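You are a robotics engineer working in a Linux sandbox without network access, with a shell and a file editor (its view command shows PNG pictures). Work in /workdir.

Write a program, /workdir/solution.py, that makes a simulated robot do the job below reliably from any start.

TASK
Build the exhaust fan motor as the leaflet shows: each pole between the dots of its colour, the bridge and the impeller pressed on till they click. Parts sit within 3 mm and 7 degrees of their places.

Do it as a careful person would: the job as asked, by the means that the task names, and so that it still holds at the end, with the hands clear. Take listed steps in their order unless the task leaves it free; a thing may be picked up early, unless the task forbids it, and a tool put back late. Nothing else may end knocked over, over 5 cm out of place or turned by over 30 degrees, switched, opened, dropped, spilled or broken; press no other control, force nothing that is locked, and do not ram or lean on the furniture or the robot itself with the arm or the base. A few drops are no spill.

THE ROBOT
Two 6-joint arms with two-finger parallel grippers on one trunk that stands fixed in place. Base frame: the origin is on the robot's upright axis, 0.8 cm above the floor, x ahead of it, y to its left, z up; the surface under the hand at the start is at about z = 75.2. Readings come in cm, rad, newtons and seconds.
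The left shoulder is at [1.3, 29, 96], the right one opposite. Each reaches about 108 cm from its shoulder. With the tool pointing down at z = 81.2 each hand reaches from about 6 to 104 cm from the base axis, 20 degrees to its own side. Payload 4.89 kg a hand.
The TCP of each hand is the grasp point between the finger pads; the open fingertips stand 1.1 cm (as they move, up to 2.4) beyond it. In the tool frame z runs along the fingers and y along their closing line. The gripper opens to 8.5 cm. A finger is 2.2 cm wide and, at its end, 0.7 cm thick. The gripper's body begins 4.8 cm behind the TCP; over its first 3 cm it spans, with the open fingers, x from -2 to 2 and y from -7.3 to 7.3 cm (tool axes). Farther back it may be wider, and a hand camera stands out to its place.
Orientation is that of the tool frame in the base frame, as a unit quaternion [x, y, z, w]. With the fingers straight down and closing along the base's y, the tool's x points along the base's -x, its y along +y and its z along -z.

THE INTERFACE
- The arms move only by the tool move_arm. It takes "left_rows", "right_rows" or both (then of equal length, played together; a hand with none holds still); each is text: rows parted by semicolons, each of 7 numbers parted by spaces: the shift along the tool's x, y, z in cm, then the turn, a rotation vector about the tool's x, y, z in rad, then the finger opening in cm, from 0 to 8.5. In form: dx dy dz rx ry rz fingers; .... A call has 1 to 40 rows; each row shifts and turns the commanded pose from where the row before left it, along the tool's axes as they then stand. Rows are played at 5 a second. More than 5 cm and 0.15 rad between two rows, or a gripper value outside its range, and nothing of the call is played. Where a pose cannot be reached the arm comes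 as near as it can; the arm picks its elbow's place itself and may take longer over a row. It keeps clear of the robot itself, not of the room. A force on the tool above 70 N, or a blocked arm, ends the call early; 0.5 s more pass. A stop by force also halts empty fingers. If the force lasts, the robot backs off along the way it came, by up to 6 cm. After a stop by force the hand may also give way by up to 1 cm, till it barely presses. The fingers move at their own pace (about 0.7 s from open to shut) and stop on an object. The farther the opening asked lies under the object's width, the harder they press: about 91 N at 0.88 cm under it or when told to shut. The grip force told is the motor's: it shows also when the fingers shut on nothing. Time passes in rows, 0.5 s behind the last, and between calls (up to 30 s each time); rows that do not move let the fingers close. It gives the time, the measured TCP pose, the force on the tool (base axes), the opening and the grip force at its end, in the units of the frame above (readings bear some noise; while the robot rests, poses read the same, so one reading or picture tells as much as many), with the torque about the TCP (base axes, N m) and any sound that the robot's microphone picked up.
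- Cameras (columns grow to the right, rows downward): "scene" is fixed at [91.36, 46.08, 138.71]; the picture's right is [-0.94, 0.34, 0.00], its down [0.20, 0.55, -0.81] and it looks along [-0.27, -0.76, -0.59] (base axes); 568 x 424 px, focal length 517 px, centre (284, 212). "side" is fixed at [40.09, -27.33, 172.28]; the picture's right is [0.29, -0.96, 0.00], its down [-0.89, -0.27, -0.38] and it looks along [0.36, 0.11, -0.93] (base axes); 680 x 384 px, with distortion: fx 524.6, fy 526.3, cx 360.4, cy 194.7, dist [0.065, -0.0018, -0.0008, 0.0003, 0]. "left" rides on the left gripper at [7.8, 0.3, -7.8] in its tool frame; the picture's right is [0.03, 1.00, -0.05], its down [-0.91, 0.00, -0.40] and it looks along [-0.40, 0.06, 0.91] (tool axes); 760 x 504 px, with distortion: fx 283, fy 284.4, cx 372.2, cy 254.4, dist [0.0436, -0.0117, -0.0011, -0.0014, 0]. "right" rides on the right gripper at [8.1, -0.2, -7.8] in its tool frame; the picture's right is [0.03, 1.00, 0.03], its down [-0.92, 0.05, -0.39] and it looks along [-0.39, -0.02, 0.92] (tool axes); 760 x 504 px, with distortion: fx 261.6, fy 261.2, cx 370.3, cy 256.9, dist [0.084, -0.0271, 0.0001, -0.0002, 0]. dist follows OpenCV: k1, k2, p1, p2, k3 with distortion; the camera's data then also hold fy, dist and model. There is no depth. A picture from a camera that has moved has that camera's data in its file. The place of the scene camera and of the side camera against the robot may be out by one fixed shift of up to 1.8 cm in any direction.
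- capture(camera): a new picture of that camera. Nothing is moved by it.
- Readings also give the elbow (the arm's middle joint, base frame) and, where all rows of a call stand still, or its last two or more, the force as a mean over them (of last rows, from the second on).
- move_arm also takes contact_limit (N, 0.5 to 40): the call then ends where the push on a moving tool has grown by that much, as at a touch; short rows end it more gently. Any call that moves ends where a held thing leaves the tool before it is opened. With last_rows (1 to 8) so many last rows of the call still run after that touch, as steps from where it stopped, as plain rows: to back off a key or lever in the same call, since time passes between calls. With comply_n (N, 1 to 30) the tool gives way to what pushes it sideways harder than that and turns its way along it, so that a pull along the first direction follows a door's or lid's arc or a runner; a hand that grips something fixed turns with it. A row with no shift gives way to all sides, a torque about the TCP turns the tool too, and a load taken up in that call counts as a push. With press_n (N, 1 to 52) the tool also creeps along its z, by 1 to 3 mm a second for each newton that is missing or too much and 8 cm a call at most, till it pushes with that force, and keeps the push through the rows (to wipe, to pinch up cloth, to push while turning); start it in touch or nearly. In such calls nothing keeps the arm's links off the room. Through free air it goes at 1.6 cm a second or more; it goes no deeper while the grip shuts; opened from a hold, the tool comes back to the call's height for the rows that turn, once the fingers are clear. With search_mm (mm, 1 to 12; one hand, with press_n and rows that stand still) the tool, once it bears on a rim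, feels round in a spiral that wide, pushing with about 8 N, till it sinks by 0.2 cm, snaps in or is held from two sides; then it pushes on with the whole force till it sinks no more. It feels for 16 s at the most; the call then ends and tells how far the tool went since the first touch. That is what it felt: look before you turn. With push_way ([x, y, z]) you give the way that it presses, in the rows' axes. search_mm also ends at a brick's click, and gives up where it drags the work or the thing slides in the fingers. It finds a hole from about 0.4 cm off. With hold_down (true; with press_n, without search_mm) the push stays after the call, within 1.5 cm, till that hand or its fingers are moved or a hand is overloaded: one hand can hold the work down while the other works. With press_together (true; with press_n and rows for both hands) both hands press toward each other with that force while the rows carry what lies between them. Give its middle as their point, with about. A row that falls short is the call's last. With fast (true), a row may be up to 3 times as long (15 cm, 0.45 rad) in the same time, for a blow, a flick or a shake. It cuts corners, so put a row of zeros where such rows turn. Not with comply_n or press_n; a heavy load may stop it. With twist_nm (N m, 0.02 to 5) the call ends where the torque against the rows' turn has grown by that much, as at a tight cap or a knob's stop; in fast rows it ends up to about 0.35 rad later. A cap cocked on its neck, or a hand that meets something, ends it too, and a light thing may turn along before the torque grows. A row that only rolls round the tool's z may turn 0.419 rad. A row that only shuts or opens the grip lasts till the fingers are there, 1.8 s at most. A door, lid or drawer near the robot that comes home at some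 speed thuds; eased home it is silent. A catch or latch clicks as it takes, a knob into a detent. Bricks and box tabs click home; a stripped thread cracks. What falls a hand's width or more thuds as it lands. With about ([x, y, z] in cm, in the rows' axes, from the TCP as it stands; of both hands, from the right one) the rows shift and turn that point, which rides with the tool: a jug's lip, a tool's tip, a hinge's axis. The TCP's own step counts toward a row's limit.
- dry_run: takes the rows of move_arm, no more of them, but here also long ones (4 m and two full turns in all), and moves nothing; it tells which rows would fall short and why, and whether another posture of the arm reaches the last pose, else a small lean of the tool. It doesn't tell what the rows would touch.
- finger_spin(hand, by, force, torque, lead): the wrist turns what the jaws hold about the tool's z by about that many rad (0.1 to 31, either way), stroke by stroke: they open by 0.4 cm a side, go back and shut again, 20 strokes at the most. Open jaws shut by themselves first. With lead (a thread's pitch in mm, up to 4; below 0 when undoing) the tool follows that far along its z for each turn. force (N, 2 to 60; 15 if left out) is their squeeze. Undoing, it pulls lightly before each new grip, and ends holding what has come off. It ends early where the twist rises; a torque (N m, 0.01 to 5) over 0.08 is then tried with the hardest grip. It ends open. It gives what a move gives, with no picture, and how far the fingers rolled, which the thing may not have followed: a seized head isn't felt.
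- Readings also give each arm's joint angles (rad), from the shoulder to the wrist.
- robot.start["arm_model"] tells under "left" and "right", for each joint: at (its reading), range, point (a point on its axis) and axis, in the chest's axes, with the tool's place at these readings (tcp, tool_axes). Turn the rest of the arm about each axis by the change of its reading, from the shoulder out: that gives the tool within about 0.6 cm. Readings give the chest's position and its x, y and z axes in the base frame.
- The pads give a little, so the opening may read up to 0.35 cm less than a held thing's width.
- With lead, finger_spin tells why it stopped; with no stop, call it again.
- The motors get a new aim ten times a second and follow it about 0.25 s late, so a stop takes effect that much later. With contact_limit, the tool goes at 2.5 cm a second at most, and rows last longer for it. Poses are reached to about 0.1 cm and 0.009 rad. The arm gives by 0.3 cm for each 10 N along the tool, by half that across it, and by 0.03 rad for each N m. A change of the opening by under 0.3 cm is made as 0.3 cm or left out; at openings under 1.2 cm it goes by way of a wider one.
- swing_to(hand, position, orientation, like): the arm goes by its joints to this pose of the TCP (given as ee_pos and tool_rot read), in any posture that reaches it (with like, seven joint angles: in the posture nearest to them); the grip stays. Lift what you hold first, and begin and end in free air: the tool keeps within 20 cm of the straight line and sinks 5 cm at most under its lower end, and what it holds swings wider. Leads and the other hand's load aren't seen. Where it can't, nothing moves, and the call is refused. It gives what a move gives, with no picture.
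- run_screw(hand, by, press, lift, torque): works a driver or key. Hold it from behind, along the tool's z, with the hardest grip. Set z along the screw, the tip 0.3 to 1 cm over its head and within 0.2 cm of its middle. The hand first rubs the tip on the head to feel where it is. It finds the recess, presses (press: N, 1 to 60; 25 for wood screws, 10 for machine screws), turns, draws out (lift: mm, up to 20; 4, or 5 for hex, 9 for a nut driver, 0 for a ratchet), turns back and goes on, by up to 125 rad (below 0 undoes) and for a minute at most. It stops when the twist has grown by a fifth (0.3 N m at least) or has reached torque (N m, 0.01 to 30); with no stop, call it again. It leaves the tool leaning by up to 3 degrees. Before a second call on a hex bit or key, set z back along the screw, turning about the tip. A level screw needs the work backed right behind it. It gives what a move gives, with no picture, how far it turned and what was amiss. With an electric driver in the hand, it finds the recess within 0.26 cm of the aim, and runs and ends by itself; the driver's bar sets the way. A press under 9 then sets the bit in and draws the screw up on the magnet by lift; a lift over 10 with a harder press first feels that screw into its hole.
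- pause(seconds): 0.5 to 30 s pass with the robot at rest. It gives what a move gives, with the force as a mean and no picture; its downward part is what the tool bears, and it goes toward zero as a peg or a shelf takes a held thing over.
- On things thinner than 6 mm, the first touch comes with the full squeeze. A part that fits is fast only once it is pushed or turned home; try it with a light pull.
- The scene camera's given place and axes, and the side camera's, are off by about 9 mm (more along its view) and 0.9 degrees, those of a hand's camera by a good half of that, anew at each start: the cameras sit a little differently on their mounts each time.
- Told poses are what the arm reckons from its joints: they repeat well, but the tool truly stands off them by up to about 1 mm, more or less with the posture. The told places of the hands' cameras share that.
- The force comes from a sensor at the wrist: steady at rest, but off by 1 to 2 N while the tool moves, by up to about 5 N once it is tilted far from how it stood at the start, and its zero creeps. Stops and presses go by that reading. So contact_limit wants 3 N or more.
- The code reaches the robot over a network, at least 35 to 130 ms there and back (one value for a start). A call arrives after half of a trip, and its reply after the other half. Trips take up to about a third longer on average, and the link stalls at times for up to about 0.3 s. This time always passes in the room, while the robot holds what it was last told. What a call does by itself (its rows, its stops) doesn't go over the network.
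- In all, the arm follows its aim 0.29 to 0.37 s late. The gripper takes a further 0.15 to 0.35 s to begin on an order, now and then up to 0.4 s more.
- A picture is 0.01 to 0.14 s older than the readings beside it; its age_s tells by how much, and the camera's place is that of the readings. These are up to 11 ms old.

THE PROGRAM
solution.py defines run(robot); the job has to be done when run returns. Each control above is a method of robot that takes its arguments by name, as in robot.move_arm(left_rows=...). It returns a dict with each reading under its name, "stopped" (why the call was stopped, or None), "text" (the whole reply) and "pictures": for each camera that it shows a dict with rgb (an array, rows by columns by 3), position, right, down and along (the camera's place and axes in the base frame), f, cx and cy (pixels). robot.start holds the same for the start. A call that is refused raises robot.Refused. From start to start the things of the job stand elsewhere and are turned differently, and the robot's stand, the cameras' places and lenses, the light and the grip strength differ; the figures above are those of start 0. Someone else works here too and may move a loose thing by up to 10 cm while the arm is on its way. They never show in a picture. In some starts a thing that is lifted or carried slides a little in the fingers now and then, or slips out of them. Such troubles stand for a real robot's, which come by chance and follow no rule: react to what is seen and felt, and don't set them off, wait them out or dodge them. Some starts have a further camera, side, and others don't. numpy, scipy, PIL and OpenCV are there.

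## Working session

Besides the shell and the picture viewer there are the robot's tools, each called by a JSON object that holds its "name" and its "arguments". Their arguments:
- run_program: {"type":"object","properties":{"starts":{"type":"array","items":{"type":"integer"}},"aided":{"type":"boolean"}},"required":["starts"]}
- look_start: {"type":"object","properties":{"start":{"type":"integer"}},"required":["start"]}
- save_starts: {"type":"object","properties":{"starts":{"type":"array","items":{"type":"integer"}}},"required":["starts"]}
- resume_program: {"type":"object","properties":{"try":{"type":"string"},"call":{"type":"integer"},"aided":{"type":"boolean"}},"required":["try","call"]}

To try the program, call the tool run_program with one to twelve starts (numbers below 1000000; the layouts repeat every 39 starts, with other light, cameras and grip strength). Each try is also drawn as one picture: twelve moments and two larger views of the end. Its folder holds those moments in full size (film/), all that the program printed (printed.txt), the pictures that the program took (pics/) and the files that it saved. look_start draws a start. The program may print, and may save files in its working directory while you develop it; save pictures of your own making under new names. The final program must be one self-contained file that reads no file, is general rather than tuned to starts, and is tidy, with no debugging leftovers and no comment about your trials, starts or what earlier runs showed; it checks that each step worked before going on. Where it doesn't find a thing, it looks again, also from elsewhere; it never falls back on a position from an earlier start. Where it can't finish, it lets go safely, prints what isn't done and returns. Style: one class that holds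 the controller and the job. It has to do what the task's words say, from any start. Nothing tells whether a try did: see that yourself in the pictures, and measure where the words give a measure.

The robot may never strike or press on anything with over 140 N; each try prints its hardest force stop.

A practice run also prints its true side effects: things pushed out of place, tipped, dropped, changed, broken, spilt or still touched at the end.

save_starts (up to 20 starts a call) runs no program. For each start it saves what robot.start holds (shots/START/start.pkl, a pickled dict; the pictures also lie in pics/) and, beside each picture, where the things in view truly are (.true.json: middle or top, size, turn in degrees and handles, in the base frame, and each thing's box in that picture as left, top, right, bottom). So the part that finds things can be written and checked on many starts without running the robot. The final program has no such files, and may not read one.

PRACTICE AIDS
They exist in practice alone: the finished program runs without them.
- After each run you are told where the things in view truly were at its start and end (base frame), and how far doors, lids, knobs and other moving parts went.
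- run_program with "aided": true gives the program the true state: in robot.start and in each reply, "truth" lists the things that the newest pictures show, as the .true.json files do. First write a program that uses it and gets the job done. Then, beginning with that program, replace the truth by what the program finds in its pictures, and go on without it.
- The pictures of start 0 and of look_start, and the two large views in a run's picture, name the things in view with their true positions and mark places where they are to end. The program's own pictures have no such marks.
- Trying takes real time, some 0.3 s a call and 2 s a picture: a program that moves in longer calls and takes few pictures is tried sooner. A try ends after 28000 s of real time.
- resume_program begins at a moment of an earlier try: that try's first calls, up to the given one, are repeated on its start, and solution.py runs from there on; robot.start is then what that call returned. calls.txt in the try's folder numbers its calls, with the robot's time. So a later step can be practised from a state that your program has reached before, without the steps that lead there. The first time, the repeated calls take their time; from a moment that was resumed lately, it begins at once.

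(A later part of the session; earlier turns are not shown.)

{"name": "run_program", "arguments": {"starts": [1,5,6], "aided": true}}

```text
start 1: the program ran to its end; ended at 953 s after 326 calls; force stops 0; side effects: none; picture: runs/014_start1/film.png
truly, at the start (base frame, cm): red wound pole middle [74.8, -19.2, 79.2], turned 117.0 degrees; fibre separator middle [92.5, -8.5, 79.7], turned -178.0 degrees; blue wound pole middle [85.1, -18.4, 79.2], turned 54.0 degrees; fibre separator middle [91.1, -12.2, 79.7], turned -163.0 degrees; red wound pole middle [85.0, -10.4, 79.2], turned -132.0 degrees; fibre separator middle [92.1, -15.3, 79.7], turned -178.0 degrees; blue wound pole middle [76.7, -12.2, 79.2], turned 67.0 degrees; fibre separator middle [93.4, -19.5, 79.7], turned -170.0 degrees; cage rotor middle [69.7, -48.2, 81.1], turned 29.0 degrees; bearing bridge middle [94.8, -34.0, 78.8], turned -91.0 degrees; green impeller middle [87.5, -49.7, 78.7], turned 179.0 degrees; motor frame middle [81.3, -31.8, 81.0], turned -91.0 degrees; exhaust fan board middle [84.5, -31.9, 77.4], turned -91.0 degrees
truly, at the end (base frame, cm): red wound pole middle [78.4, -28.9, 80.4], turned 134.0 degrees; fibre separator middle [81.3, -27.2, 80.9], turned 90.0 degrees; blue wound pole middle [78.3, -34.7, 80.4], turned -136.0 degrees; fibre separator middle [93.5, -15.9, 78.0], turned -91.0 degrees; red wound pole middle [84.2, -34.8, 80.4], turned -46.0 degrees; fibre separator middle [92.3, -19.2, 77.9], turned 88.0 degrees; blue wound pole middle [84.2, -28.9, 80.4], turned 44.0 degrees; fibre separator middle [81.2, -36.5, 80.9], turned -90.0 degrees; cage rotor middle [69.7, -48.2, 81.1], turned 29.0 degrees; bearing bridge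 middle [94.8, -34.0, 78.8], turned -91.0 degrees; green impeller middle [87.5, -49.7, 78.7], turned 179.0 degrees; motor frame middle [81.3, -31.8, 81.0], turned -91.0 degrees; exhaust fan board middle [84.5, -31.9, 77.4], turned -91.0 degrees; right pause button middle [76.2, -1.0, 77.3], slid to -0.0 (shut 0.0, open 0.4); right emergency stop head middle [79.2, 1.9, 78.7], turned to -0.0 degrees (shut 0.0, open 45.0); right emergency stop middle [79.2, 1.9, 78.2], slid to -0.0 (shut 0.0, open 0.5)
truly, parts that move: right pause button slides from 0 (shut) to 4 (open) mm: -0 at the start, -0 to -0 on the way, -0 at the end; right emergency stop head turns from 0 (shut) to 45 (open) degrees: -0 at the start, -0 to -0 on the way, -0 at the end; right emergency stop slides from 0 (shut) to 5 (open) mm: -0 at the start, -0 to -0 on the way, -0 at the end; right start button slides from 0 (shut) to 4 (open) mm: -0 at the start, -0 to -0 on the way, -0 at the end
Setback: the red pole slipped out of the fingers.
  at call 37
Setback: the blue pole slipped out of the fingers.
  at call 76
Setback: the separator slipped out of the fingers.
  at call 146
Setback: the separator slipped out of the fingers.
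  at call 170
Setback: the separator slipped out of the fingers.
  at call 193
Setback: the separator has been moved.
  at call 271
Setback: the fingers did not get the separator.
  at call 283
Setback: the separator cannot be gripped as it lies.
  at call 297
Setback: the separator cannot be gripped as it lies.
  at call 305
Setback: the separator cannot be gripped as it lies.
  at call 313
Setback: the separator cannot be gripped as it lies.
  at call 321
Stopped: a step could not be finished.
Not done: 2 x separator not in place; 1 x rotor not in place; 1 x bridge not in place; 1 x impeller not in place.

start 5: the program ran to its end; ended at 430 s after 178 calls; force stops 0; side effects: none; picture: runs/014_start5/film.png
truly, at the start (base frame, cm): red wound pole middle [73.3, -18.7, 78.7], turned 135.0 degrees; fibre separator middle [90.9, -18.4, 79.2], turned 169.0 degrees; blue wound pole middle [75.7, -27.5, 78.7], turned -67.0 degrees; fibre separator middle [93.7, -22.2, 79.2], turned -170.0 degrees; red wound pole middle [79.7, -18.7, 78.8], turned 64.0 degrees; fibre separator middle [92.0, -25.1, 79.2], turned 166.0 degrees; blue wound pole middle [84.5, -26.0, 78.8], turned -133.0 degrees; fibre separator middle [92.5, -29.3, 79.2], turned -169.0 degrees; cage rotor middle [64.6, -46.5, 80.7], turned -114.0 degrees; bearing bridge middle [93.8, -43.6, 78.4], turned -89.0 degrees; green impeller middle [87.0, -59.2, 78.3], turned -179.0 degrees; small green screwdriver middle [70.6, 11.3, 76.7], turned 44.0 degrees; right start button middle [75.0, -5.2, 76.9], slid to -0.0 (shut 0.0, open 0.4); right emergency stop head middle [77.6, -8.0, 78.3], turned to -0.0 degrees (shut 0.0, open 45.0); right emergency stop middle [77.6, -8.0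, 77.9], slid to -0.0 (shut 0.0, open 0.5); right pause button middle [74.6, -11.0, 76.9], slid to -0.0 (shut 0.0, open 0.4)
truly, at the end (base frame, cm): red wound pole middle [77.5, -38.8, 79.9], turned 136.0 degrees; fibre separator middle [90.9, -18.4, 79.2], turned 169.0 degrees; blue wound pole middle [73.0, -33.4, 78.3], turned -6.0 degrees; fibre separator middle [93.7, -22.2, 79.2], turned -170.0 degrees; red wound pole middle [83.2, -44.5, 79.9], turned -45.0 degrees; fibre separator middle [92.0, -25.1, 79.2], turned 166.0 degrees; blue wound pole middle [77.5, -44.6, 79.9], turned -134.0 degrees; fibre separator middle [92.5, -29.3, 79.2], turned -169.0 degrees; cage rotor middle [64.6, -46.5, 80.7], turned -114.0 degrees; bearing bridge middle [93.8, -43.6, 78.4], turned -89.0 degrees; green impeller middle [87.0, -59.2, 78.3], turned -179.0 degrees; motor frame middle [80.4, -41.7, 80.5], turned -89.0 degrees; exhaust fan board middle [83.5, -41.7, 77.0], turned -89.0 degrees; right pause button middle [74.6, -11.0, 76.9], slid to -0.0 (shut 0.0, open 0.4); right emergency stop head middle [77.6, -8.0, 78.3], turned to -0.0 degrees (shut 0.0, open 45.0); right emergency stop middle [77.6, -8.0, 77.9], slid to -0.0 (shut 0.0, open 0.5)
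truly, parts that move: right start button slides from 0 (shut) to 4 (open) mm: -0 at the start, -0 to -0 on the way, -0 at the end; right emergency stop head turns from 0 (shut) to 45 (open) degrees: -0 at the start, -0 to -0 on the way, -0 at the end; right emergency stop slides from 0 (shut) to 5 (open) mm: -0 at the start, -0 to -0 on the way, -0 at the end; right pause button slides from 0 (shut) to 4 (open) mm: -0 at the start, -0 to -0 on the way, -0 at the end
Setback: the blue pole slipped out of the fingers.
  at call 40
Setback: the red pole slipped out of the fingers.
  at call 79
Setback: the blue pole cannot be gripped as it lies.
  at call 125
Setback: the blue pole cannot be gripped as it lies.
  at call 133
Setback: the blue pole cannot be gripped as it lies.
  at call 141
Setback: the blue pole cannot be gripped as it lies.
  at call 149
Setback: the blue pole cannot be gripped as it lies.
  at call 157
Setback: the blue pole cannot be gripped as it lies.
  at call 165
Setback: the blue pole cannot be gripped as it lies.
  at call 173
Stopped: a step could not be finished.
Not done: 1 x blue pole not in place; 4 x separator not in place; 1 x rotor not in place; 1 x bridge not in place; 1 x impeller not in place.

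start 6: the program ran to its end; ended at 1135 s after 364 calls; force stops 0; side effects: none; picture: runs/014_start6/film.png
truly, at the start (base frame, cm): red wound pole middle [59.6, -25.4, 78.3], turned 169.0 degrees; fibre separator middle [75.5, -21.4, 78.7], turned -180.0 degrees; blue wound pole middle [65.9, -26.2, 78.3], turned 83.0 degrees; fibre separator middle [76.6, -25.1, 78.7], turned 173.0 degrees; red wound pole middle [58.9, -31.4, 78.3], turned -45.0 degrees; fibre separator middle [75.0, -28.1, 78.7], turned 174.0 degrees; blue wound pole middle [66.6, -31.6, 78.3], turned -171.0 degrees; fibre separator middle [76.8, -33.4, 78.7], turned -178.0 degrees; cage rotor middle [51.3, -61.3, 80.1], turned 90.0 degrees; bearing bridge middle [78.4, -45.9, 77.9], turned -88.0 degrees; green impeller middle [72.2, -60.8, 77.8], turned -178.0 degrees; small green screwdriver middle [52.8, 3.3, 81.7], turned -113.0 degrees; right start button middle [59.4, -8.0, 76.6], slid to -0.0 (shut 0.0, open 0.4); right emergency stop head middle [62.0, -10.7, 78.0], turned to -0.0 degrees (shut 0.0, open 45.0); right emergency stop middle [62.0, -10.7, 77.5], slid to -0.0 (shut 0.0, open 0.5); right pause button middle [59.2, -13.8, 76.6], slid to -0.0 (shut 0.0, open 0.4)
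truly, at the end (base frame, cm): red wound pole middle [62.9, -41.7, 79.4], turned 137.0 degrees; fibre separator middle [89.1, -22.0, 75.7], turned 86.0 degrees; blue wound pole middle [68.4, -41.5, 79.4], turned 47.0 degrees; fibre separator middle [61.2, -44.5, 79.8], turned -178.0 degrees; red wound pole middle [68.5, -47.0, 79.4], turned -43.0 degrees; fibre separator middle [46.7, -41.0, 75.7], turned -1.0 degrees; blue wound pole middle [63.0, -47.2, 79.4], turned -133.0 degrees; fibre separator middle [80.7, -31.4, 76.4], turned 132.0 degrees; cage rotor middle [51.3, -61.3, 80.1], turned 90.0 degrees; bearing bridge middle [78.4, -45.9, 77.9], turned -88.0 degrees; green impeller middle [72.2, -60.8, 77.8], turned -178.0 degrees; motor frame middle [65.7, -44.4, 79.9], turned -88.0 degrees; exhaust fan board middle [68.7, -44.3, 76.6], turned -88.0 degrees; right pause button middle [59.2, -13.8, 76.6], slid to -0.0 (shut 0.0, open 0.4); small green screwdriver middle [52.8, 3.3, 81.7], turned -113.0 degrees; right emergency stop head middle [62.0, -10.7, 78.0], turned to -0.0 degrees (shut 0.0, open 45.0)
truly, parts that move: right start button slides from 0 (shut) to 4 (open) mm: -0 at the start, -0 to -0 on the way, -0 at the end; right emergency stop head turns from 0 (shut) to 45 (open) degrees: -0 at the start, -0 to -0 on the way, -0 at the end; right emergency stop slides from 0 (shut) to 5 (open) mm: -0 at the start, -0 to -0 on the way, -0 at the end; right pause button slides from 0 (shut) to 4 (open) mm: -0 at the start, -0 to -0 on the way, -0 at the end
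Setback: the blue pole slipped out of the fingers.
  at call 38
Setback: the red pole slipped out of the fingers.
  at call 76
Setback: the separator slipped out of the fingers.
  at call 143
Setback: the separator slipped out of the fingers.
  at call 165
Setback: the separator slipped out of the fingers.
  at call 187
Setback: the separator slipped out of the fingers.
  at call 222
Setback: the separator slipped out of the fingers.
  at call 254
Setback: the separator slipped out of the fingers.
  at call 323
Setback: the separator has been moved.
  at call 339
Setback: the separator has been moved.
  at call 349
Setback: the separator has been moved.
  at call 359
Stopped: a step could not be finished.
Not done: 3 x separator not in place; 1 x rotor not in place; 1 x bridge not in place; 1 x impeller not in place.
```

```bash
cd /workdir && ls && wc -l src/*.py && cat mk.sh sm.sh lg.sh
```

```text
__pycache__
dev
lg.sh
mk.sh
pics
runs
shots
sm.sh
solution.py
src
src_bak8
start0
summ.py
  208 src/a_geom.py
  169 src/b_parts.py
  119 src/c2_search.py
  171 src/c_vision.py
  761 src/d_job.py
   49 src/y_dev.py
    1 src/z_d1.py
    5 src/z_dev.py
   14 src/z_drop.py
   10 src/z_e1.py
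    4 src/z_e2.py
   56 src/z_exp.py
    1 src/z_last.py
    4 src/z_run.py
 1572 total
#!/bin/bash
cd /workdir/src; cat a_geom.py b_parts.py c_vision.py c2_search.py d_job.py "$@" > ../solution.py; python3 -m py_compile ../solution.py
#!/bin/bash
# sm.sh run start [from to]: only the notable lines
python3 - "$@" <<'EOP'
import sys,re
r,s=map(int,sys.argv[1:3]); a,b=map(int,sys.argv[3:5]) if len(sys.argv)>3 else (0,9999); n=0; best=None; errs=0
def nums(l): return [float(x) for x in re.findall(r'-?\d+\.\d+',l)]
for l in open(f'/workdir/runs/{r:03d}_start{s}/log.txt'):
    m=re.search(r'#(\d+)|SETBACK (\d+)|(\d+)\] d ',l)
    if m: n=int(next(g for g in m.groups() if g))
    if not a<=n<=b: continue
    l=l.rstrip().replace("{'contact_limit': 5.0} ",'feel ').replace('(right hand)','').replace('; the commanded pose is now the measured one','')
    v=nums(l); show=False
    if 'fit measure_hold' in l:
        if best is None: best=[l,[]]
        best[1].append(v[-1]); continue
    if best:
        if max(best[1])>best[1][0]+.02 or best[1][0]<.5: print('   hold',re.search(r'hold (.*?\])',best[0])[1],best[1])
        best=None
    if '!!' in l or 'heard' in l and 'snap' not in l or 'left the tool' in l: show=True
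    elif '== take' in l: errs=0; show=float(re.search(r' c([\d.]+)',l)[1])>2.9; last=l
    elif '   find' in l: show=n>30 or v[-1]<.62
    elif '   fit' in l: show=v[-1]<.58 or max(map(abs,v[:3]))>.2
    elif '   err' in l: errs+=1; show=abs(v[2])>.25 or max(map(abs,v[:2]))>.13
    elif '  seated' in l: show='None' in l or max(map(abs,v[:2]))>.17
    elif 'snap' in l: show=True
    elif 'search' in l: show=True
    if show: print(l.replace('-0.0 ','0 ').replace('-0.00','0').replace('0.00','0')[:220])
EOP
#!/bin/bash
# lg.sh run start from to : log lines between call numbers
python3 - "$@" <<'EOP'
import sys,re,glob
r,s,a,b=map(int,sys.argv[1:5]); n=0; best=None
for l in open(f'/workdir/runs/{r:03d}_start{s}/log.txt'):
    m=re.search(r'#(\d+)|SETBACK (\d+)|(\d+)\] d ',l)
    if m: n=int(next(g for g in m.groups() if g))
    if not a<=n<=b: continue
    l=l.rstrip().replace("{'contact_limit': 5.0} ",'feel ').replace('(right hand)','').replace('; the commanded pose is now the measured one','').replace('-0.0 ','0 ').replace('-0.00','0').replace('0.00','0')
    if 'fit measure_hold' in l:
        if best is None or float(l[-4:])>float(best[-4:])+.06: best=l
        continue
    if best: print(best); best=None
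    if 'fit take_stock' in l and float(l[-4:])>.6: continue
    print(l)
EOP
```

```bash
cd /workdir && sed -n 1,520p src/d_job.py
```

```text
# ---------------------------------------------------------------- the job

ROUGH_RIM_HEIGHT = 80.7
SURVEY = [(4, 16, 22, 1.3, 0), (6, 15, 22, 0, .4), (5, 17, 22, -.6, 0), (-9, -7, 23, -.9, .3), (-9, -13, 23, -1.6, 0),
          (6, -12, 23, -.4, .1)]
SLANTS = [(0, 0, 24, 1.5, .8), (0, 0, 24, 2.3, .75)]
STEPS = [('red pole', 'blue pole'), ('separator',), ('rotor',), ('bridge',), ('impeller',)]
WORK_AREA = grid(np.arange(-28, 18, .6), np.arange(-27, 28, .6), [0])
# A part that bears within this height of its seat has found its way in.
ENTERED = .75
# Shares of a body's edges that pictures have to bear out: to follow it, to be sure of it, and to count as a find.
FAIR, SURE = .33, .6
PROOF = {'red pole': .56, 'blue pole': .56, 'separator': .66, 'rotor': .52, 'bridge': .62, 'impeller': .62}
# How far a pose may be out: of any part, of one known to rest, of the frame, and of a part between the pads.
FREE, LEVEL = [.2, .2, .1, .04, .04, .1], [.12, .12, .02, .004, .004, .03]
STEADY, PINCHED = [.08, .08, .04, .001, .001, .004], [.06, .06, .1, .012, .02, .012]


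def backed(tool, distance):
    """The tool drawn back as steeply upward as the plane of its pads allows."""
    return shift(distance * unit(Z - tool[2, 1] * tool[:3, 1])) @ tool


def vacant(points, others):
    """Which points lie in none of the other bodies."""
    return np.all([gaps(body, moved(inverse(pose), points), .3) > .12 for body, pose in others] + [np.ones(len(points))], 0)


def lying(up):
    """A turn that brings this axis of a part upward."""
    return inverse(axes(X if up[1] else Y, up))


class Trouble(Exception):
    """A step did not work."""


class MotorBuilder:
    def __init__(self, robot):
        self.robot = robot
        self.state = robot.start
        self.aim = self.tool()
        self.opening = 8.5
        self.sounds = ''
        joints = np.array(robot.start['arm_model']['right']['point']) + robot.start['chest position']
        self.shoulder = joints[0]
        self.brackets = []
        self.mount = np.eye(4)
        self.hands = {}
        self.station = self.frame = self.room = self.load = self.last_seen = None
        self.parts = []
        self.kinds = {}
        self.clicked_on = set()
        self.searches = self.setbacks = 0
        self.random = np.random.default_rng(0)

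    # ---- the arm

    def tool(self):
        pose = shift(self.state['right_ee_pos'])
        pose[:3, :3] = Rotation.from_quat(self.state['right_tool_rot']).as_matrix()
        return pose

    def hand(self, opening=None):
        opening = round(self.opening if opening is None else opening, 1)
        if opening not in self.hands:
            self.hands[opening] = hand_shape(opening)
        return self.hands[opening]

    def posture(self, tool):
        """The forearm's far end for a tool pose, and the wrist's roll."""
        wrist = moved(tool, -24.2 * Z)
        out = wrist - self.shoulder
        heading = np.arctan2(out[1], out[0]) - np.arcsin(13.4 / max(norm(out[:2]), 14))
        side = np.array([-np.sin(heading), np.cos(heading), 0])
        ahead = unit(np.cross(tool[:3, 2], side))
        return wrist - 10 * ahead - 13.4 * side, np.arctan2(ahead @ tool[:3, 1], -ahead @ tool[:3, 0])

    def reachable(self, tool, spare=0.):
        """Whether the arm gets there with its forearm off the wall, the leaflet and the work."""
        end, roll = self.posture(tool)
        x, y, z = moved(inverse(self.station), end)
        clear = y > WALL + 6.5 + spare and z > (14 if x > -22 else 8) and x < 9 + .6 * z
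        return clear and 22 < norm(end - self.shoulder) < 81.2 - spare and abs(roll) < 2.9 - .2 * spare

    def path(self, start, end, step=4.):
        """Poses from start to end on a straight line, the wrist rolling the way that its joint allows."""
        first, last = self.posture(start)[1], self.posture(end)[1]
        sweep = abs(last - first) + 1.5 * norm(end[:3, 2] - start[:3, 2]) + norm(end[:2, 3] - start[:2, 3]) / 60
        count = int(max(norm(end[:3, 3] - start[:3, 3]) / step, sweep / .13)) + 1
        poses = []
        for share in np.arange(1, count + 1) / count:
            blend = start + share * (end - start)
            pose = axes(Y, blend[:3, 2], blend[:3, 3])
            poses.append(pose @ turn(Z * (first + share * (last - first) - self.posture(pose)[1])))
        return poses

    def play(self, poses, **options):
        """Moves through the poses; gives why the arm stopped early, or None."""
        for begin in range(0, len(poses), 40):
            rows, before = [], self.aim
            for pose in poses[begin:begin + 40]:
                step = inverse(before) @ pose
                rows.append(' '.join(f'{value:.5f}' for value in (*step[:3, 3], *rotvec(step), self.opening)))
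                before = pose
            try:
                self.state = self.robot.move_arm(right_rows=';'.join(rows), **options)
            except self.robot.Refused as refusal:
                raise Trouble(f'the arm refused a move: {refusal}')
            self.sounds += ''.join(line for line in self.state['text'].splitlines() if line.startswith('heard'))
            gave_way = self.state['stopped'] or 'press_n' in options or 'comply_n' in options
            self.aim = self.tool() if gave_way else before
            if self.load and not self.holding():
                part, self.load = self.load, None
                part.pose = self.tool() @ part.hold
                self.forget(part)
                raise Trouble(f'the {part.kind.name} slipped out of the fingers')
            if self.state['stopped']:
                return self.state['stopped']
        return None

    def route(self, goals, step):
        poses = [self.aim]
        for goal in goals:
            poses += self.path(poses[-1], goal, step)
        return poses[1:]

    def move(self, *goals, step=4.):
        """Moves through the goals in free air. A push leaves the arm's own aim off the tool: that is made up for here."""
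        for _ in range(2):
            stopped = self.play(self.route(goals, step) + [goals[-1]])
            if stopped:
                raise Trouble(stopped)
            off, goals = inverse(self.aim) @ self.tool(), goals[-1:]
            arrived = norm(off[:3, 3]) < .25
            self.aim = self.aim @ nudge(np.r_[off[:3, 3], rotvec(off)] * (.4 if arrived else 1))
            if arrived:
                break

    def feel(self, *goals, step):
        """Moves through the goals till something is touched; tells whether it was."""
        return bool(self.play(self.route(goals, step), contact_limit=5.))

    def fingers(self, opening):
        self.opening = float(np.clip(opening, 0, 8.5))
        self.play([self.aim] * 4)

    def lowest(self, tool):
        """The height of the lowest point of the hand and its load."""
        corners = self.hand().corners
        if self.load:
            corners = np.r_[corners, moved(self.load.hold, self.load.kind.body.corners)]
        return moved(tool, corners)[:, 2].min()

    def headroom(self):
        """How high the hand keeps over the board: over any part, while one is unaccounted for."""
        return 11.5 if self.missing() else 5.

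    def travel(self, goal):
        """Goes up, across over all that stands on the way, and down to the goal."""
        cloud = self.cloud()
        across = [self.aim] + self.path(self.aim, goal)
        height = self.station[2, 3] + self.headroom()
        for pose in across:
            height = max(height, cloud[norm(cloud[:, :2] - pose[:2, 3]) < 11, 2].max(initial=0) + 1.2)
        rise = max(height - self.lowest(pose) + pose[2, 3] for pose in across)
        start, end = (shift(Z * max(rise - pose[2, 3], 0)) @ pose for pose in (self.aim, goal))
        for pull in (0, 3, 6, 10):
            middle = self.path(start, end, 2.)
            middle = shift(self.station[:3, :3] @ [-pull, pull, 0]) @ middle[len(middle) // 2]
            if all(self.reachable(pose, -.4) for pose in self.path(start, middle) + self.path(middle, end)[:-1]):
                break
        self.move(start, middle, end, goal)

    # ---- what stands where

    def bodies(self, but=None):
        """The frame, the holders and the parts that are not in the hand, each with its pose."""
        parts = [(part.kind.body, part.pose) for part in self.parts if part is not but and part is not self.load]
        return [(self.frame_body, self.frame), (self.holders, self.station)] + parts

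    def cloud(self, but=None):
        return np.vstack([moved(pose, np.r_[body.skin, body.edges[:, :3]]) for body, pose in self.bodies(but)])

    def clearance(self, tool, opening, cloud):
        hand = self.hand(opening)
        cloud = cloud[cloud[:, 2] > moved(tool, hand.corners)[:, 2].min() - 1]
        return gap(hand, moved(inverse(tool), cloud), 1.), gap(self.room, moved(inverse(self.station) @ tool, hand.corners))

    # ---- the camera

    def snap(self):
        view = make_view(self.robot.capture(camera='right')['pictures']['right'])
        self.brackets.append(inverse(self.tool()) @ view.told)
        mean = np.median(self.brackets, 0)
        bracket = axes(mean[:3, 1], mean[:3, 2], mean[:3, 3])
        view.pose, view.tool = view.told @ self.mount, view.told @ inverse(bracket)
        fingers = Record(solids=self.hand(self.state['right_grip_width']).solids[3:])
        view.screens = [(fingers, inverse(bracket))]
        return view

    def viewpoint(self, target, distance, heading, tilt, lean=0.):
        """The tool pose that looks at the target; the camera stands on the side opposite to the heading."""
        tool = turn(-lean * X) @ turn(Z * heading) @ turn(Y * tilt) @ DOWN
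        bracket = self.brackets[0]
        return shift(target - moved(tool @ bracket, distance * Z)) @ tool

    def look(self, target, distance, heading=0., tilt=0.):
        """A picture of the target, from as near the asked side as the wall and the things allow."""
        cloud = self.cloud()
        changes = grid([0, 3, 6, 10], [0, .2, .4], [0, .15, .3, .45, .6, .75, -.2, -.4], [0, .5, -.5])
        for extra, back, lean, swing in changes[np.argsort(np.abs(changes) @ [.1, 1.2, 1, 2.5])]:
            tool = self.viewpoint(target, distance + extra, heading + swing, tilt, lean)
            tool = shift(target) @ turn(-back * Y) @ shift(-target) @ tool
            if self.reachable(tool, 1.) and self.lowest(tool) > self.station[2, 3] + self.headroom() - .5:
                things, room = self.clearance(tool, self.opening, cloud)
                if things >= 1 and room > 2:
                    self.travel(tool)
                    return self.snap()
        raise Trouble('there is no free place to look from')

    def find_frame(self):
        """A first picture of the frame's dots, from afar."""
        for x, y in ((60, -27), (68, -27), (54, -22), (72, -20)):
            self.move(shift(x, y, 104) @ turn(-.1 * Y) @ DOWN)
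            view = self.snap()
            dots = find_dots(view, ROUGH_RIM_HEIGHT)
            if dots:
                self.station = self.frame = dots.pose
                return view
        raise Trouble('the motor frame was not found')

    def calibrate(self, views):
        """Measures the frame, the kit's scale and how the camera truly sits, on the frame's dots."""
        sightings = [(view, find_dots(view, self.frame[2, 3] + RIM)) for view in views]
        sightings = [(view, dots) for view, dots in sightings if dots and norm((dots.pose - self.frame)[:2, 3]) < 4]
        if len(sightings) < 3:
            raise Trouble('the dots on the frame were not made out')
        spread = np.array([.5, .5, 1, .02, .02, .02, 5, 5, 5, .002, .002, .2, .1])

        def errors(x):
            places = moved(self.station @ nudge(x[6:12]), DOTS * (1 + x[12]))
            misses = [project(view, places[dots.which], view.told @ nudge(x)) - dots.pixels for view, dots in sightings]
            return np.r_[np.concatenate(misses).ravel(), .3 * x / spread]

        x = least_squares(errors, np.zeros(13), loss='soft_l1', f_scale=.3).x
        self.mount, self.frame, self.scale = nudge(x), self.station @ nudge(x[6:12]), 1 + x[12]
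        self.station = axes(self.frame[:3, 1], Z, self.frame[:3, 3])
        self.frame_body, self.holders = shape(frame_pieces(), self.scale), shape(holder_pieces(), self.scale)
        self.room, self.kinds = room_shape(self.scale), make_kinds(self.scale)
        votes = np.zeros(4)
        for view, dots in sightings:
            np.add.at(votes, dots.which // 2, dots.colours - .5)
        self.slot_colours = ['blue' if vote > 0 else 'red' for vote in votes]
        board = moved(self.station, grid(np.arange(-7., 10), np.r_[-22:-11, 12:23], [0]))
        for view in views:
            view.pose = view.told @ self.mount
        self.wood = np.median(np.vstack([sample(tint(view), project(view, board[in_sight(view, board)])) for view in views]), 0)

    def survey(self, stands, swing=0.):
        """Pictures of several places of the station."""
        self.opening = 8.5
        return [self.look(moved(self.station, [x, y, 2]), distance, heading + swing, tilt)
                for x, y, distance, heading, tilt in stands]

    def get_bearings(self):
        self.robot.move_arm(left_rows=';'.join(['3 3 -1.2 0 0 0 8.5'] * 5))
        views = [self.find_frame()]
        for distance, heading in ((24, -1.9), (20, 1.9), (17.5, .6)):
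            self.move(self.viewpoint(moved(self.frame, RIM * Z), distance, heading, .1))
            views.append(self.snap())
        self.calibrate(views)
        views += self.survey(SLANTS + SURVEY)
        self.calibrate(views)
        return views

    def follow_frame(self, views):
        """Measures the frame anew, and carries along what sits in it. Gives how it has moved, or None if it isn't seen."""
        others = self.bodies()[1:] + ([(self.load.kind.body, self.tool() @ self.load.hold)] if self.load else [])
        pose, share = fit(views, self.frame_body, self.frame, STEADY, others)
        for view in views:
            dots = share < SURE and find_dots(view, self.frame[2, 3] + RIM * self.scale)
            for way in POCKETS[:2] if dots else ():
                start = shift(*dots.pose[:2, 3], self.frame[2, 3]) @ turn(rotvec(dots.pose)) @ way
                pose, share = max((pose, share), fit(views, self.frame_body, start, LEVEL, []), key=lambda entry: entry[1])
        if share < FAIR + .15:
            return None
        change, self.frame = pose @ inverse(self.frame), pose
        for part in self.parts:
            if part.seat is not None:
                part.pose = change @ part.pose
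        return change

    # ---- finding parts

    def ground(self, points):
        """The height of the board or the bench under each point."""
        plan = moved(inverse(self.station), points)[..., :2] / self.scale
        return self.station[2, 3] - BOARD_THICKNESS * self.scale * ((plan < BOARD[0]) | (plan > BOARD[2])).any(-1)

    def likely_places(self, views, kind, places, others):
        """Those of the places that are free and show the kind's main paint in most pictures."""
        places = places[vacant(places, others)]
        shown, seen = np.zeros((2, len(places)))
        for view in views:
            paint = cv2.blur(np.float32(view.maps['paint'][list(PAINTS).index(kind.paint)]), (3, 3))
            paint = cv2.dilate(paint, np.ones((33, 33), np.uint8))
            pixels = project(view, places)
            clear = (places - view.pose[:3, 3]) @ view.pose[:3, 2] < sample(view.maps['depth'], pixels)
            shown, seen = shown + clear * sample(paint, pixels), seen + clear
        share = shown / (seen + .5)
        return places[share > max(.6 * share.max(initial=0), .2)]

    def resting_poses(self, views, kind, area, up, others):
        """Poses of the balance point all over the area, with this side of the part up."""
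        corners = moved(lying(up), kind.body.corners - kind.balance)
        folds = kind.folds if up[2] else 1
        count = int(2 * PI * norm(corners[:, :2]).max() / .7 / folds) + 1 if folds else 1
        turns = np.array([(turn(Z * 2 * PI * k / count / max(folds, 1)) @ lying(up))[:3, :3] for k in range(count)])
        places = np.c_[area[:, :2], self.ground(area) - corners[:, 2].min()]
        if kind.name == 'bridge':
            places = np.r_[places, places + RAIL * self.scale * Z]
        places = self.likely_places(views, kind, places, others)
        return stack(np.tile(turns, (len(places), 1, 1)), np.repeat(places, count, 0))

    def loose_poses(self, views, kind, area, others, count=250000):
        """Poses of the balance point at any height and slant, as of a part that leans on something or sticks in a seat."""
        places = np.vstack([level(area[:, :2], self.station[2, 3] + z) for z in np.arange(-.3, 11, .6)])
        places = self.likely_places(views, kind, places, others)
        random = np.random.default_rng(0)
        places = random.choice(places, count) + random.uniform(-.3, .3, (count, 3)) if len(places) else area[:1]
        seated = [shift(z * Z) @ self.frame @ seat @ turn(Z * angle) @ shift(kind.balance) for seat in kind.seats
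                  for z in np.arange(0, kind.entry + .5, .3) for angle in np.arange(0, 1.3 if kind.round_seat else .1, .1)]
        return np.r_[stack(Rotation.from_quat(random.normal(size=(len(places), 4))).as_matrix(), places), seated]

    def judge(self, views, kind, pose, others, spread=FREE):
        """Refines a pose; gives it with a merit that tells how well the pictures bear it out."""
        pose, share = fit(views, kind.body, pose, spread, others)
        middle = np.array([pose @ shift(kind.balance)])
        rivals = [each for each in self.kinds.values() if each.name.split()[-1] == kind.name.split()[-1]]
        paints = {each.name: rate(views, each, middle, 1.)[1, 0] for each in rivals}
        possible = vacant(middle[:, :3, 3], others[2:])[0] and max(paints, key=paints.get) == kind.name
        shown = sum(shown_share(view, kind.body, pose, others) for view in views)
        return Record(pose=pose, merit=possible * share * min(.5 + 2 * paints[kind.name], 1) * min(shown / 1.45, 1))

    def find(self, kind, views):
        """The best match for a further part of this kind in the pictures."""
        area, others = moved(self.station, WORK_AREA), self.bodies()
        for view in views:
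            prepare(view, self.wood, others)

        def best_of(poses, loose, count):
            poses = climb(views, kind, poses, loose, 20 * count) if len(poses) else poses
            return [self.judge(views, kind, pose @ shift(-kind.balance), others)
                    for pose in poses[vacant(poses[:, :3, 3], others)][:count]]

        found = [self.judge(views, kind, shift(height * Z) @ self.frame @ kind.seats[seat], others)
                 for seat in self.open_seats(kind) for height in ((.1, .5, .9, 1.3, 1.7) if kind.clicks else (0,))]
        for up in kind.ups:
            found += best_of(self.resting_poses(views, kind, area, up, others), False, 3)
        if not any(each.merit > PROOF[kind.name] + .06 for each in found):
            found += best_of(self.loose_poses(views, kind, area, others), True, 12)
        best = max(found, key=lambda each: each.merit, default=Record(pose=self.frame, merit=0.))
        twins = [self.judge(views, kind, best.pose @ twin, others) for twin in kind.twins]
        return max([best] + twins, key=lambda each: each.merit)

    def missing(self):
        """The kinds of which a part is unaccounted for, once for each such part."""
        return [kind for kind in self.kinds.values()
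                for _ in range(len(self.seats_for(kind)) - sum(part.kind is kind for part in self.parts))]

    def take_stock(self, views):
        """Checks the loose parts that the pictures show, and looks in them for those that aren't where they were."""
        for part in [part for part in self.parts if part.seat is None]:
            kind, others = part.kind, self.bodies(part)
            showing = [view for view in views if norm((view.pose - part.pose)[:3, 3]) < 30
                       and inside(view, project(view, moved(part.pose, kind.body.corners))).all()
                       and shown_share(view, kind.body, part.pose, others) > .55]
            if showing:
                twice = len(showing) > 1
                pose, share = fit(showing, kind.body, part.pose, FREE if twice else LEVEL, others)
                if share < (FAIR + .07 if twice else FAIR):
                    self.forget(part)
                elif twice:
                    part.pose = pose
        for kind in sorted(self.missing(), key=lambda each: list(PAINTS).index(each.paint)):
            found = self.find(kind, views)
            if found.merit > PROOF[kind.name] - min(.03 * self.searches, .12):
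                seat = self.seat_of(kind, found.pose)
                self.parts.append(Record(kind=kind, pose=found.pose, seat=seat, tries=0))

    def forget(self, part):
        self.parts = [each for each in self.parts if each is not part]
        self.last_seen = np.r_[moved(part.pose, part.kind.balance)[:2], self.station[2, 3] + 2]

    def round_up(self):
        """Looks for missing parts: where one was last seen, then all over the work place."""
        views = []
        if self.missing() and self.last_seen is not None:
            views += [self.look(self.last_seen, 22, heading, tilt) for heading, tilt in ((-1.2, 0), (0, .3), (1.2, 0))]
            self.take_stock(views)
        if self.missing():
            self.take_stock(views + self.survey(SURVEY, self.random.uniform(-.6, .6)))
        self.searches = self.searches + 1 if self.missing() else 0

    def examine(self, part):
        """Measures a part from close by, from two sides."""
        kind, side = part.kind, np.copysign(.8, self.posture(self.aim)[1])
        middle, swing = moved(part.pose, kind.balance), self.random.uniform(-.15, .15) * min(1 + self.setbacks, 4)
        self.opening = 7.
        views = [self.look(middle, 13 + kind.radius / 2, heading + swing, 0) for heading in (-side, side)]
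        self.take_stock(views)
        if not any(each is part for each in self.parts):
            raise Trouble(f'the {kind.name} is no longer where it was')
        if kind.twins:
            ways = [fit(views, kind.body, part.pose @ way, FREE, self.bodies(part)) for way in [np.eye(4), *kind.twins]]
            part.pose = max(ways, key=lambda entry: entry[1])[0]

    # ---- choosing a grip

    def holds(self, part):
        """Tool poses that could grip the part as it lies, the handiest first."""
        found = []
        offsets = grid([0, -.4, .4, -.8, .8], [0.], [0, -.25, .25, -.5, .5])
        for way in part.kind.grips:
            across = part.pose[:3, :3] @ way.axis
            if abs(across[2]) > .65:
                continue
            inward = unit(across * across[2] - Z)
            for sign, lean in grid([1, -1], np.radians([0, 8, -8, 16, -16, 22, -22, 28, -28, 36, -36, 45, -45, 54, -54])):
                facing = axes(sign * across, inward) @ turn(Y * lean)
                for spot in moved(part.pose, way.spots):
                    face = (moved(part.pose, way.face) - spot) @ facing[:3, :3] - offsets[:, None]
                    covered = (np.abs(face[..., 0]) < 1.05) & (face[..., 2] < -.05) & (face[..., 2] > -3.6)
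                    for offset, points, under in zip(offsets, face, covered):
                        extent = norm(points[under][:, ::2].std(0)) if under.sum() > 3 else 0
                        if extent > .14:
                            cost = way.cost + 2 * abs(lean) + .5 / extent + .6 * norm(offset) + 2 * abs(across[2])
                            tool = shift(spot) @ facing @ shift(offset - fingertip(way.width) * Z)
                            found.append(Record(cost=cost, tool=tool, way=way))
        return sorted(found, key=lambda hold: hold.cost)

    def crowding(self, tool, opening, cloud, heights, wanted):
        """The price of having the hand here and on the way out from here; infinite where it touches something."""
        things, room = np.min([self.clearance(backed(tool, height), opening, cloud) for height in heights], 0)
        return np.inf if min(things, room) < .04 else 20 * max(wanted - things, 0) ** 2

    def within_reach(self, tool):
        return tool[2, 2] < -.55 and self.reachable(tool, .6) and self.reachable(backed(tool, 5))

    def choose_goal(self, hold, width, goals, cloud, limit=np.inf):
        """The price and the best of the goals for a part that has the pose hold in the tool's axes."""
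        ends = [(goal, goal.pose @ inverse(hold)) for goal in goals]
        ends = [(goal.cost + .15 * abs(self.posture(end)[1]) + 2 * (1 + end[2, 2]), goal, end)
                for goal, end in ends if self.within_reach(end)]
        best = np.inf, None
        for price, goal, end in sorted(ends, key=lambda entry: entry[0]):
            if price < min(limit, best[0]):
                price += self.crowding(end, width + .5, cloud, (0,), .4)
                best = min(best, (price, goal), key=lambda entry: entry[0])
        return best

    def choose_grip(self, part, goals):
        """The best grip that both takes the part and sets it at one of the goals; None if there is none."""
        cloud, body = self.cloud(part), part.kind.body
        own = moved(part.pose, np.r_[body.skin, body.edges[:, :3]])
        near_start = cloud[norm(cloud - part.pose[:3, 3]) < 22]
        best, least = Record(cost=np.inf), min(goal.cost for goal in goals)
        for hold in self.holds(part):
            tool, width = hold.tool, hold.way.width
            if hold.cost + least > best.cost - .3:
                break
            if not self.within_reach(tool) or gap(self.hand(width + .3), moved(inverse(tool), own), .2) < .08:
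                continue
            cost, opening = min((self.crowding(tool, width + play, near_start, (0, 1.5), .6) + price, width + play)
                                for play, price in ((1.2, 0), (.6, .3)))
            cost += hold.cost + .15 * abs(self.posture(tool)[1])
            if cost + least < best.cost:
                price, goal = self.choose_goal(inverse(tool) @ part.pose, width, goals, cloud, best.cost - cost)
                if cost + price < best.cost:
                    best = Record(cost=cost + price, tool=tool, way=hold.way, opening=opening, goal=goal)
        return best if best.cost < np.inf else None

    def plan(self, part):
        """A grip that seats the part, else one that sets it down more upright, else one that brings it into the open."""
        if not part.kind.folds and abs(part.pose[2, 2]) < .9:
            part.pose = axes(np.cross(part.pose[:3, 2], Z), part.pose[:3, 2], part.pose[:3, 3])
        return (self.choose_grip(part, self.seat_goals(part.kind)) or self.choose_grip(part, self.rest_goals(part, True))
                or self.choose_grip(part, self.rest_goals(part, False)))

    # ---- where parts go

    def seats_for(self, kind):
        return [seat for seat in range(len(kind.seats)) if 'pole' not in kind.name or self.slot_colours[seat] in kind.name]

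    def open_seats(self, kind):
        taken = [part.seat for part in self.parts if part.kind is kind]
        return [seat for seat in self.seats_for(kind) if seat not in taken]

    def seat_goals(self, kind):
        """Poses in the open seats. The pockets beside the posts admit fewer grips, so the others are kept for last."""
        count = kind.folds or 12
        return [Record(seat=seat, pose=self.frame @ kind.seats[seat] @ turn(Z * k * 2 * PI / count) @ way, entry=kind.entry,
                       cost=.6 * (kind.name == 'separator' and seat % 2 == 0))
                for seat in self.open_seats(kind) for k in range(count) for way in kind.ways_up]

    def rest_goals(self, part, better):
        """Poses on a free spot to set the part down in; if better, only ones that are upright or nearer to it.

        A lying part is best left with its top end away from the wall.
        """
        kind, cloud = part.kind, self.cloud(part)
        spots = moved(self.station, grid([-19, -21], [4, 10, -2, 16], [0]))
        spot = max(spots, key=lambda each: min(norm((cloud - each)[:, :2]).min(), kind.radius + 4))
        goals = []
        for up, angle in ((up, angle) for up in kind.ups for angle in np.arange(12) * PI / 6):
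            if up[2] == 1 or up[2] > part.pose[2, 2] + .3 or not better:
                pose = turn(Z * angle) @ lying(up)
```

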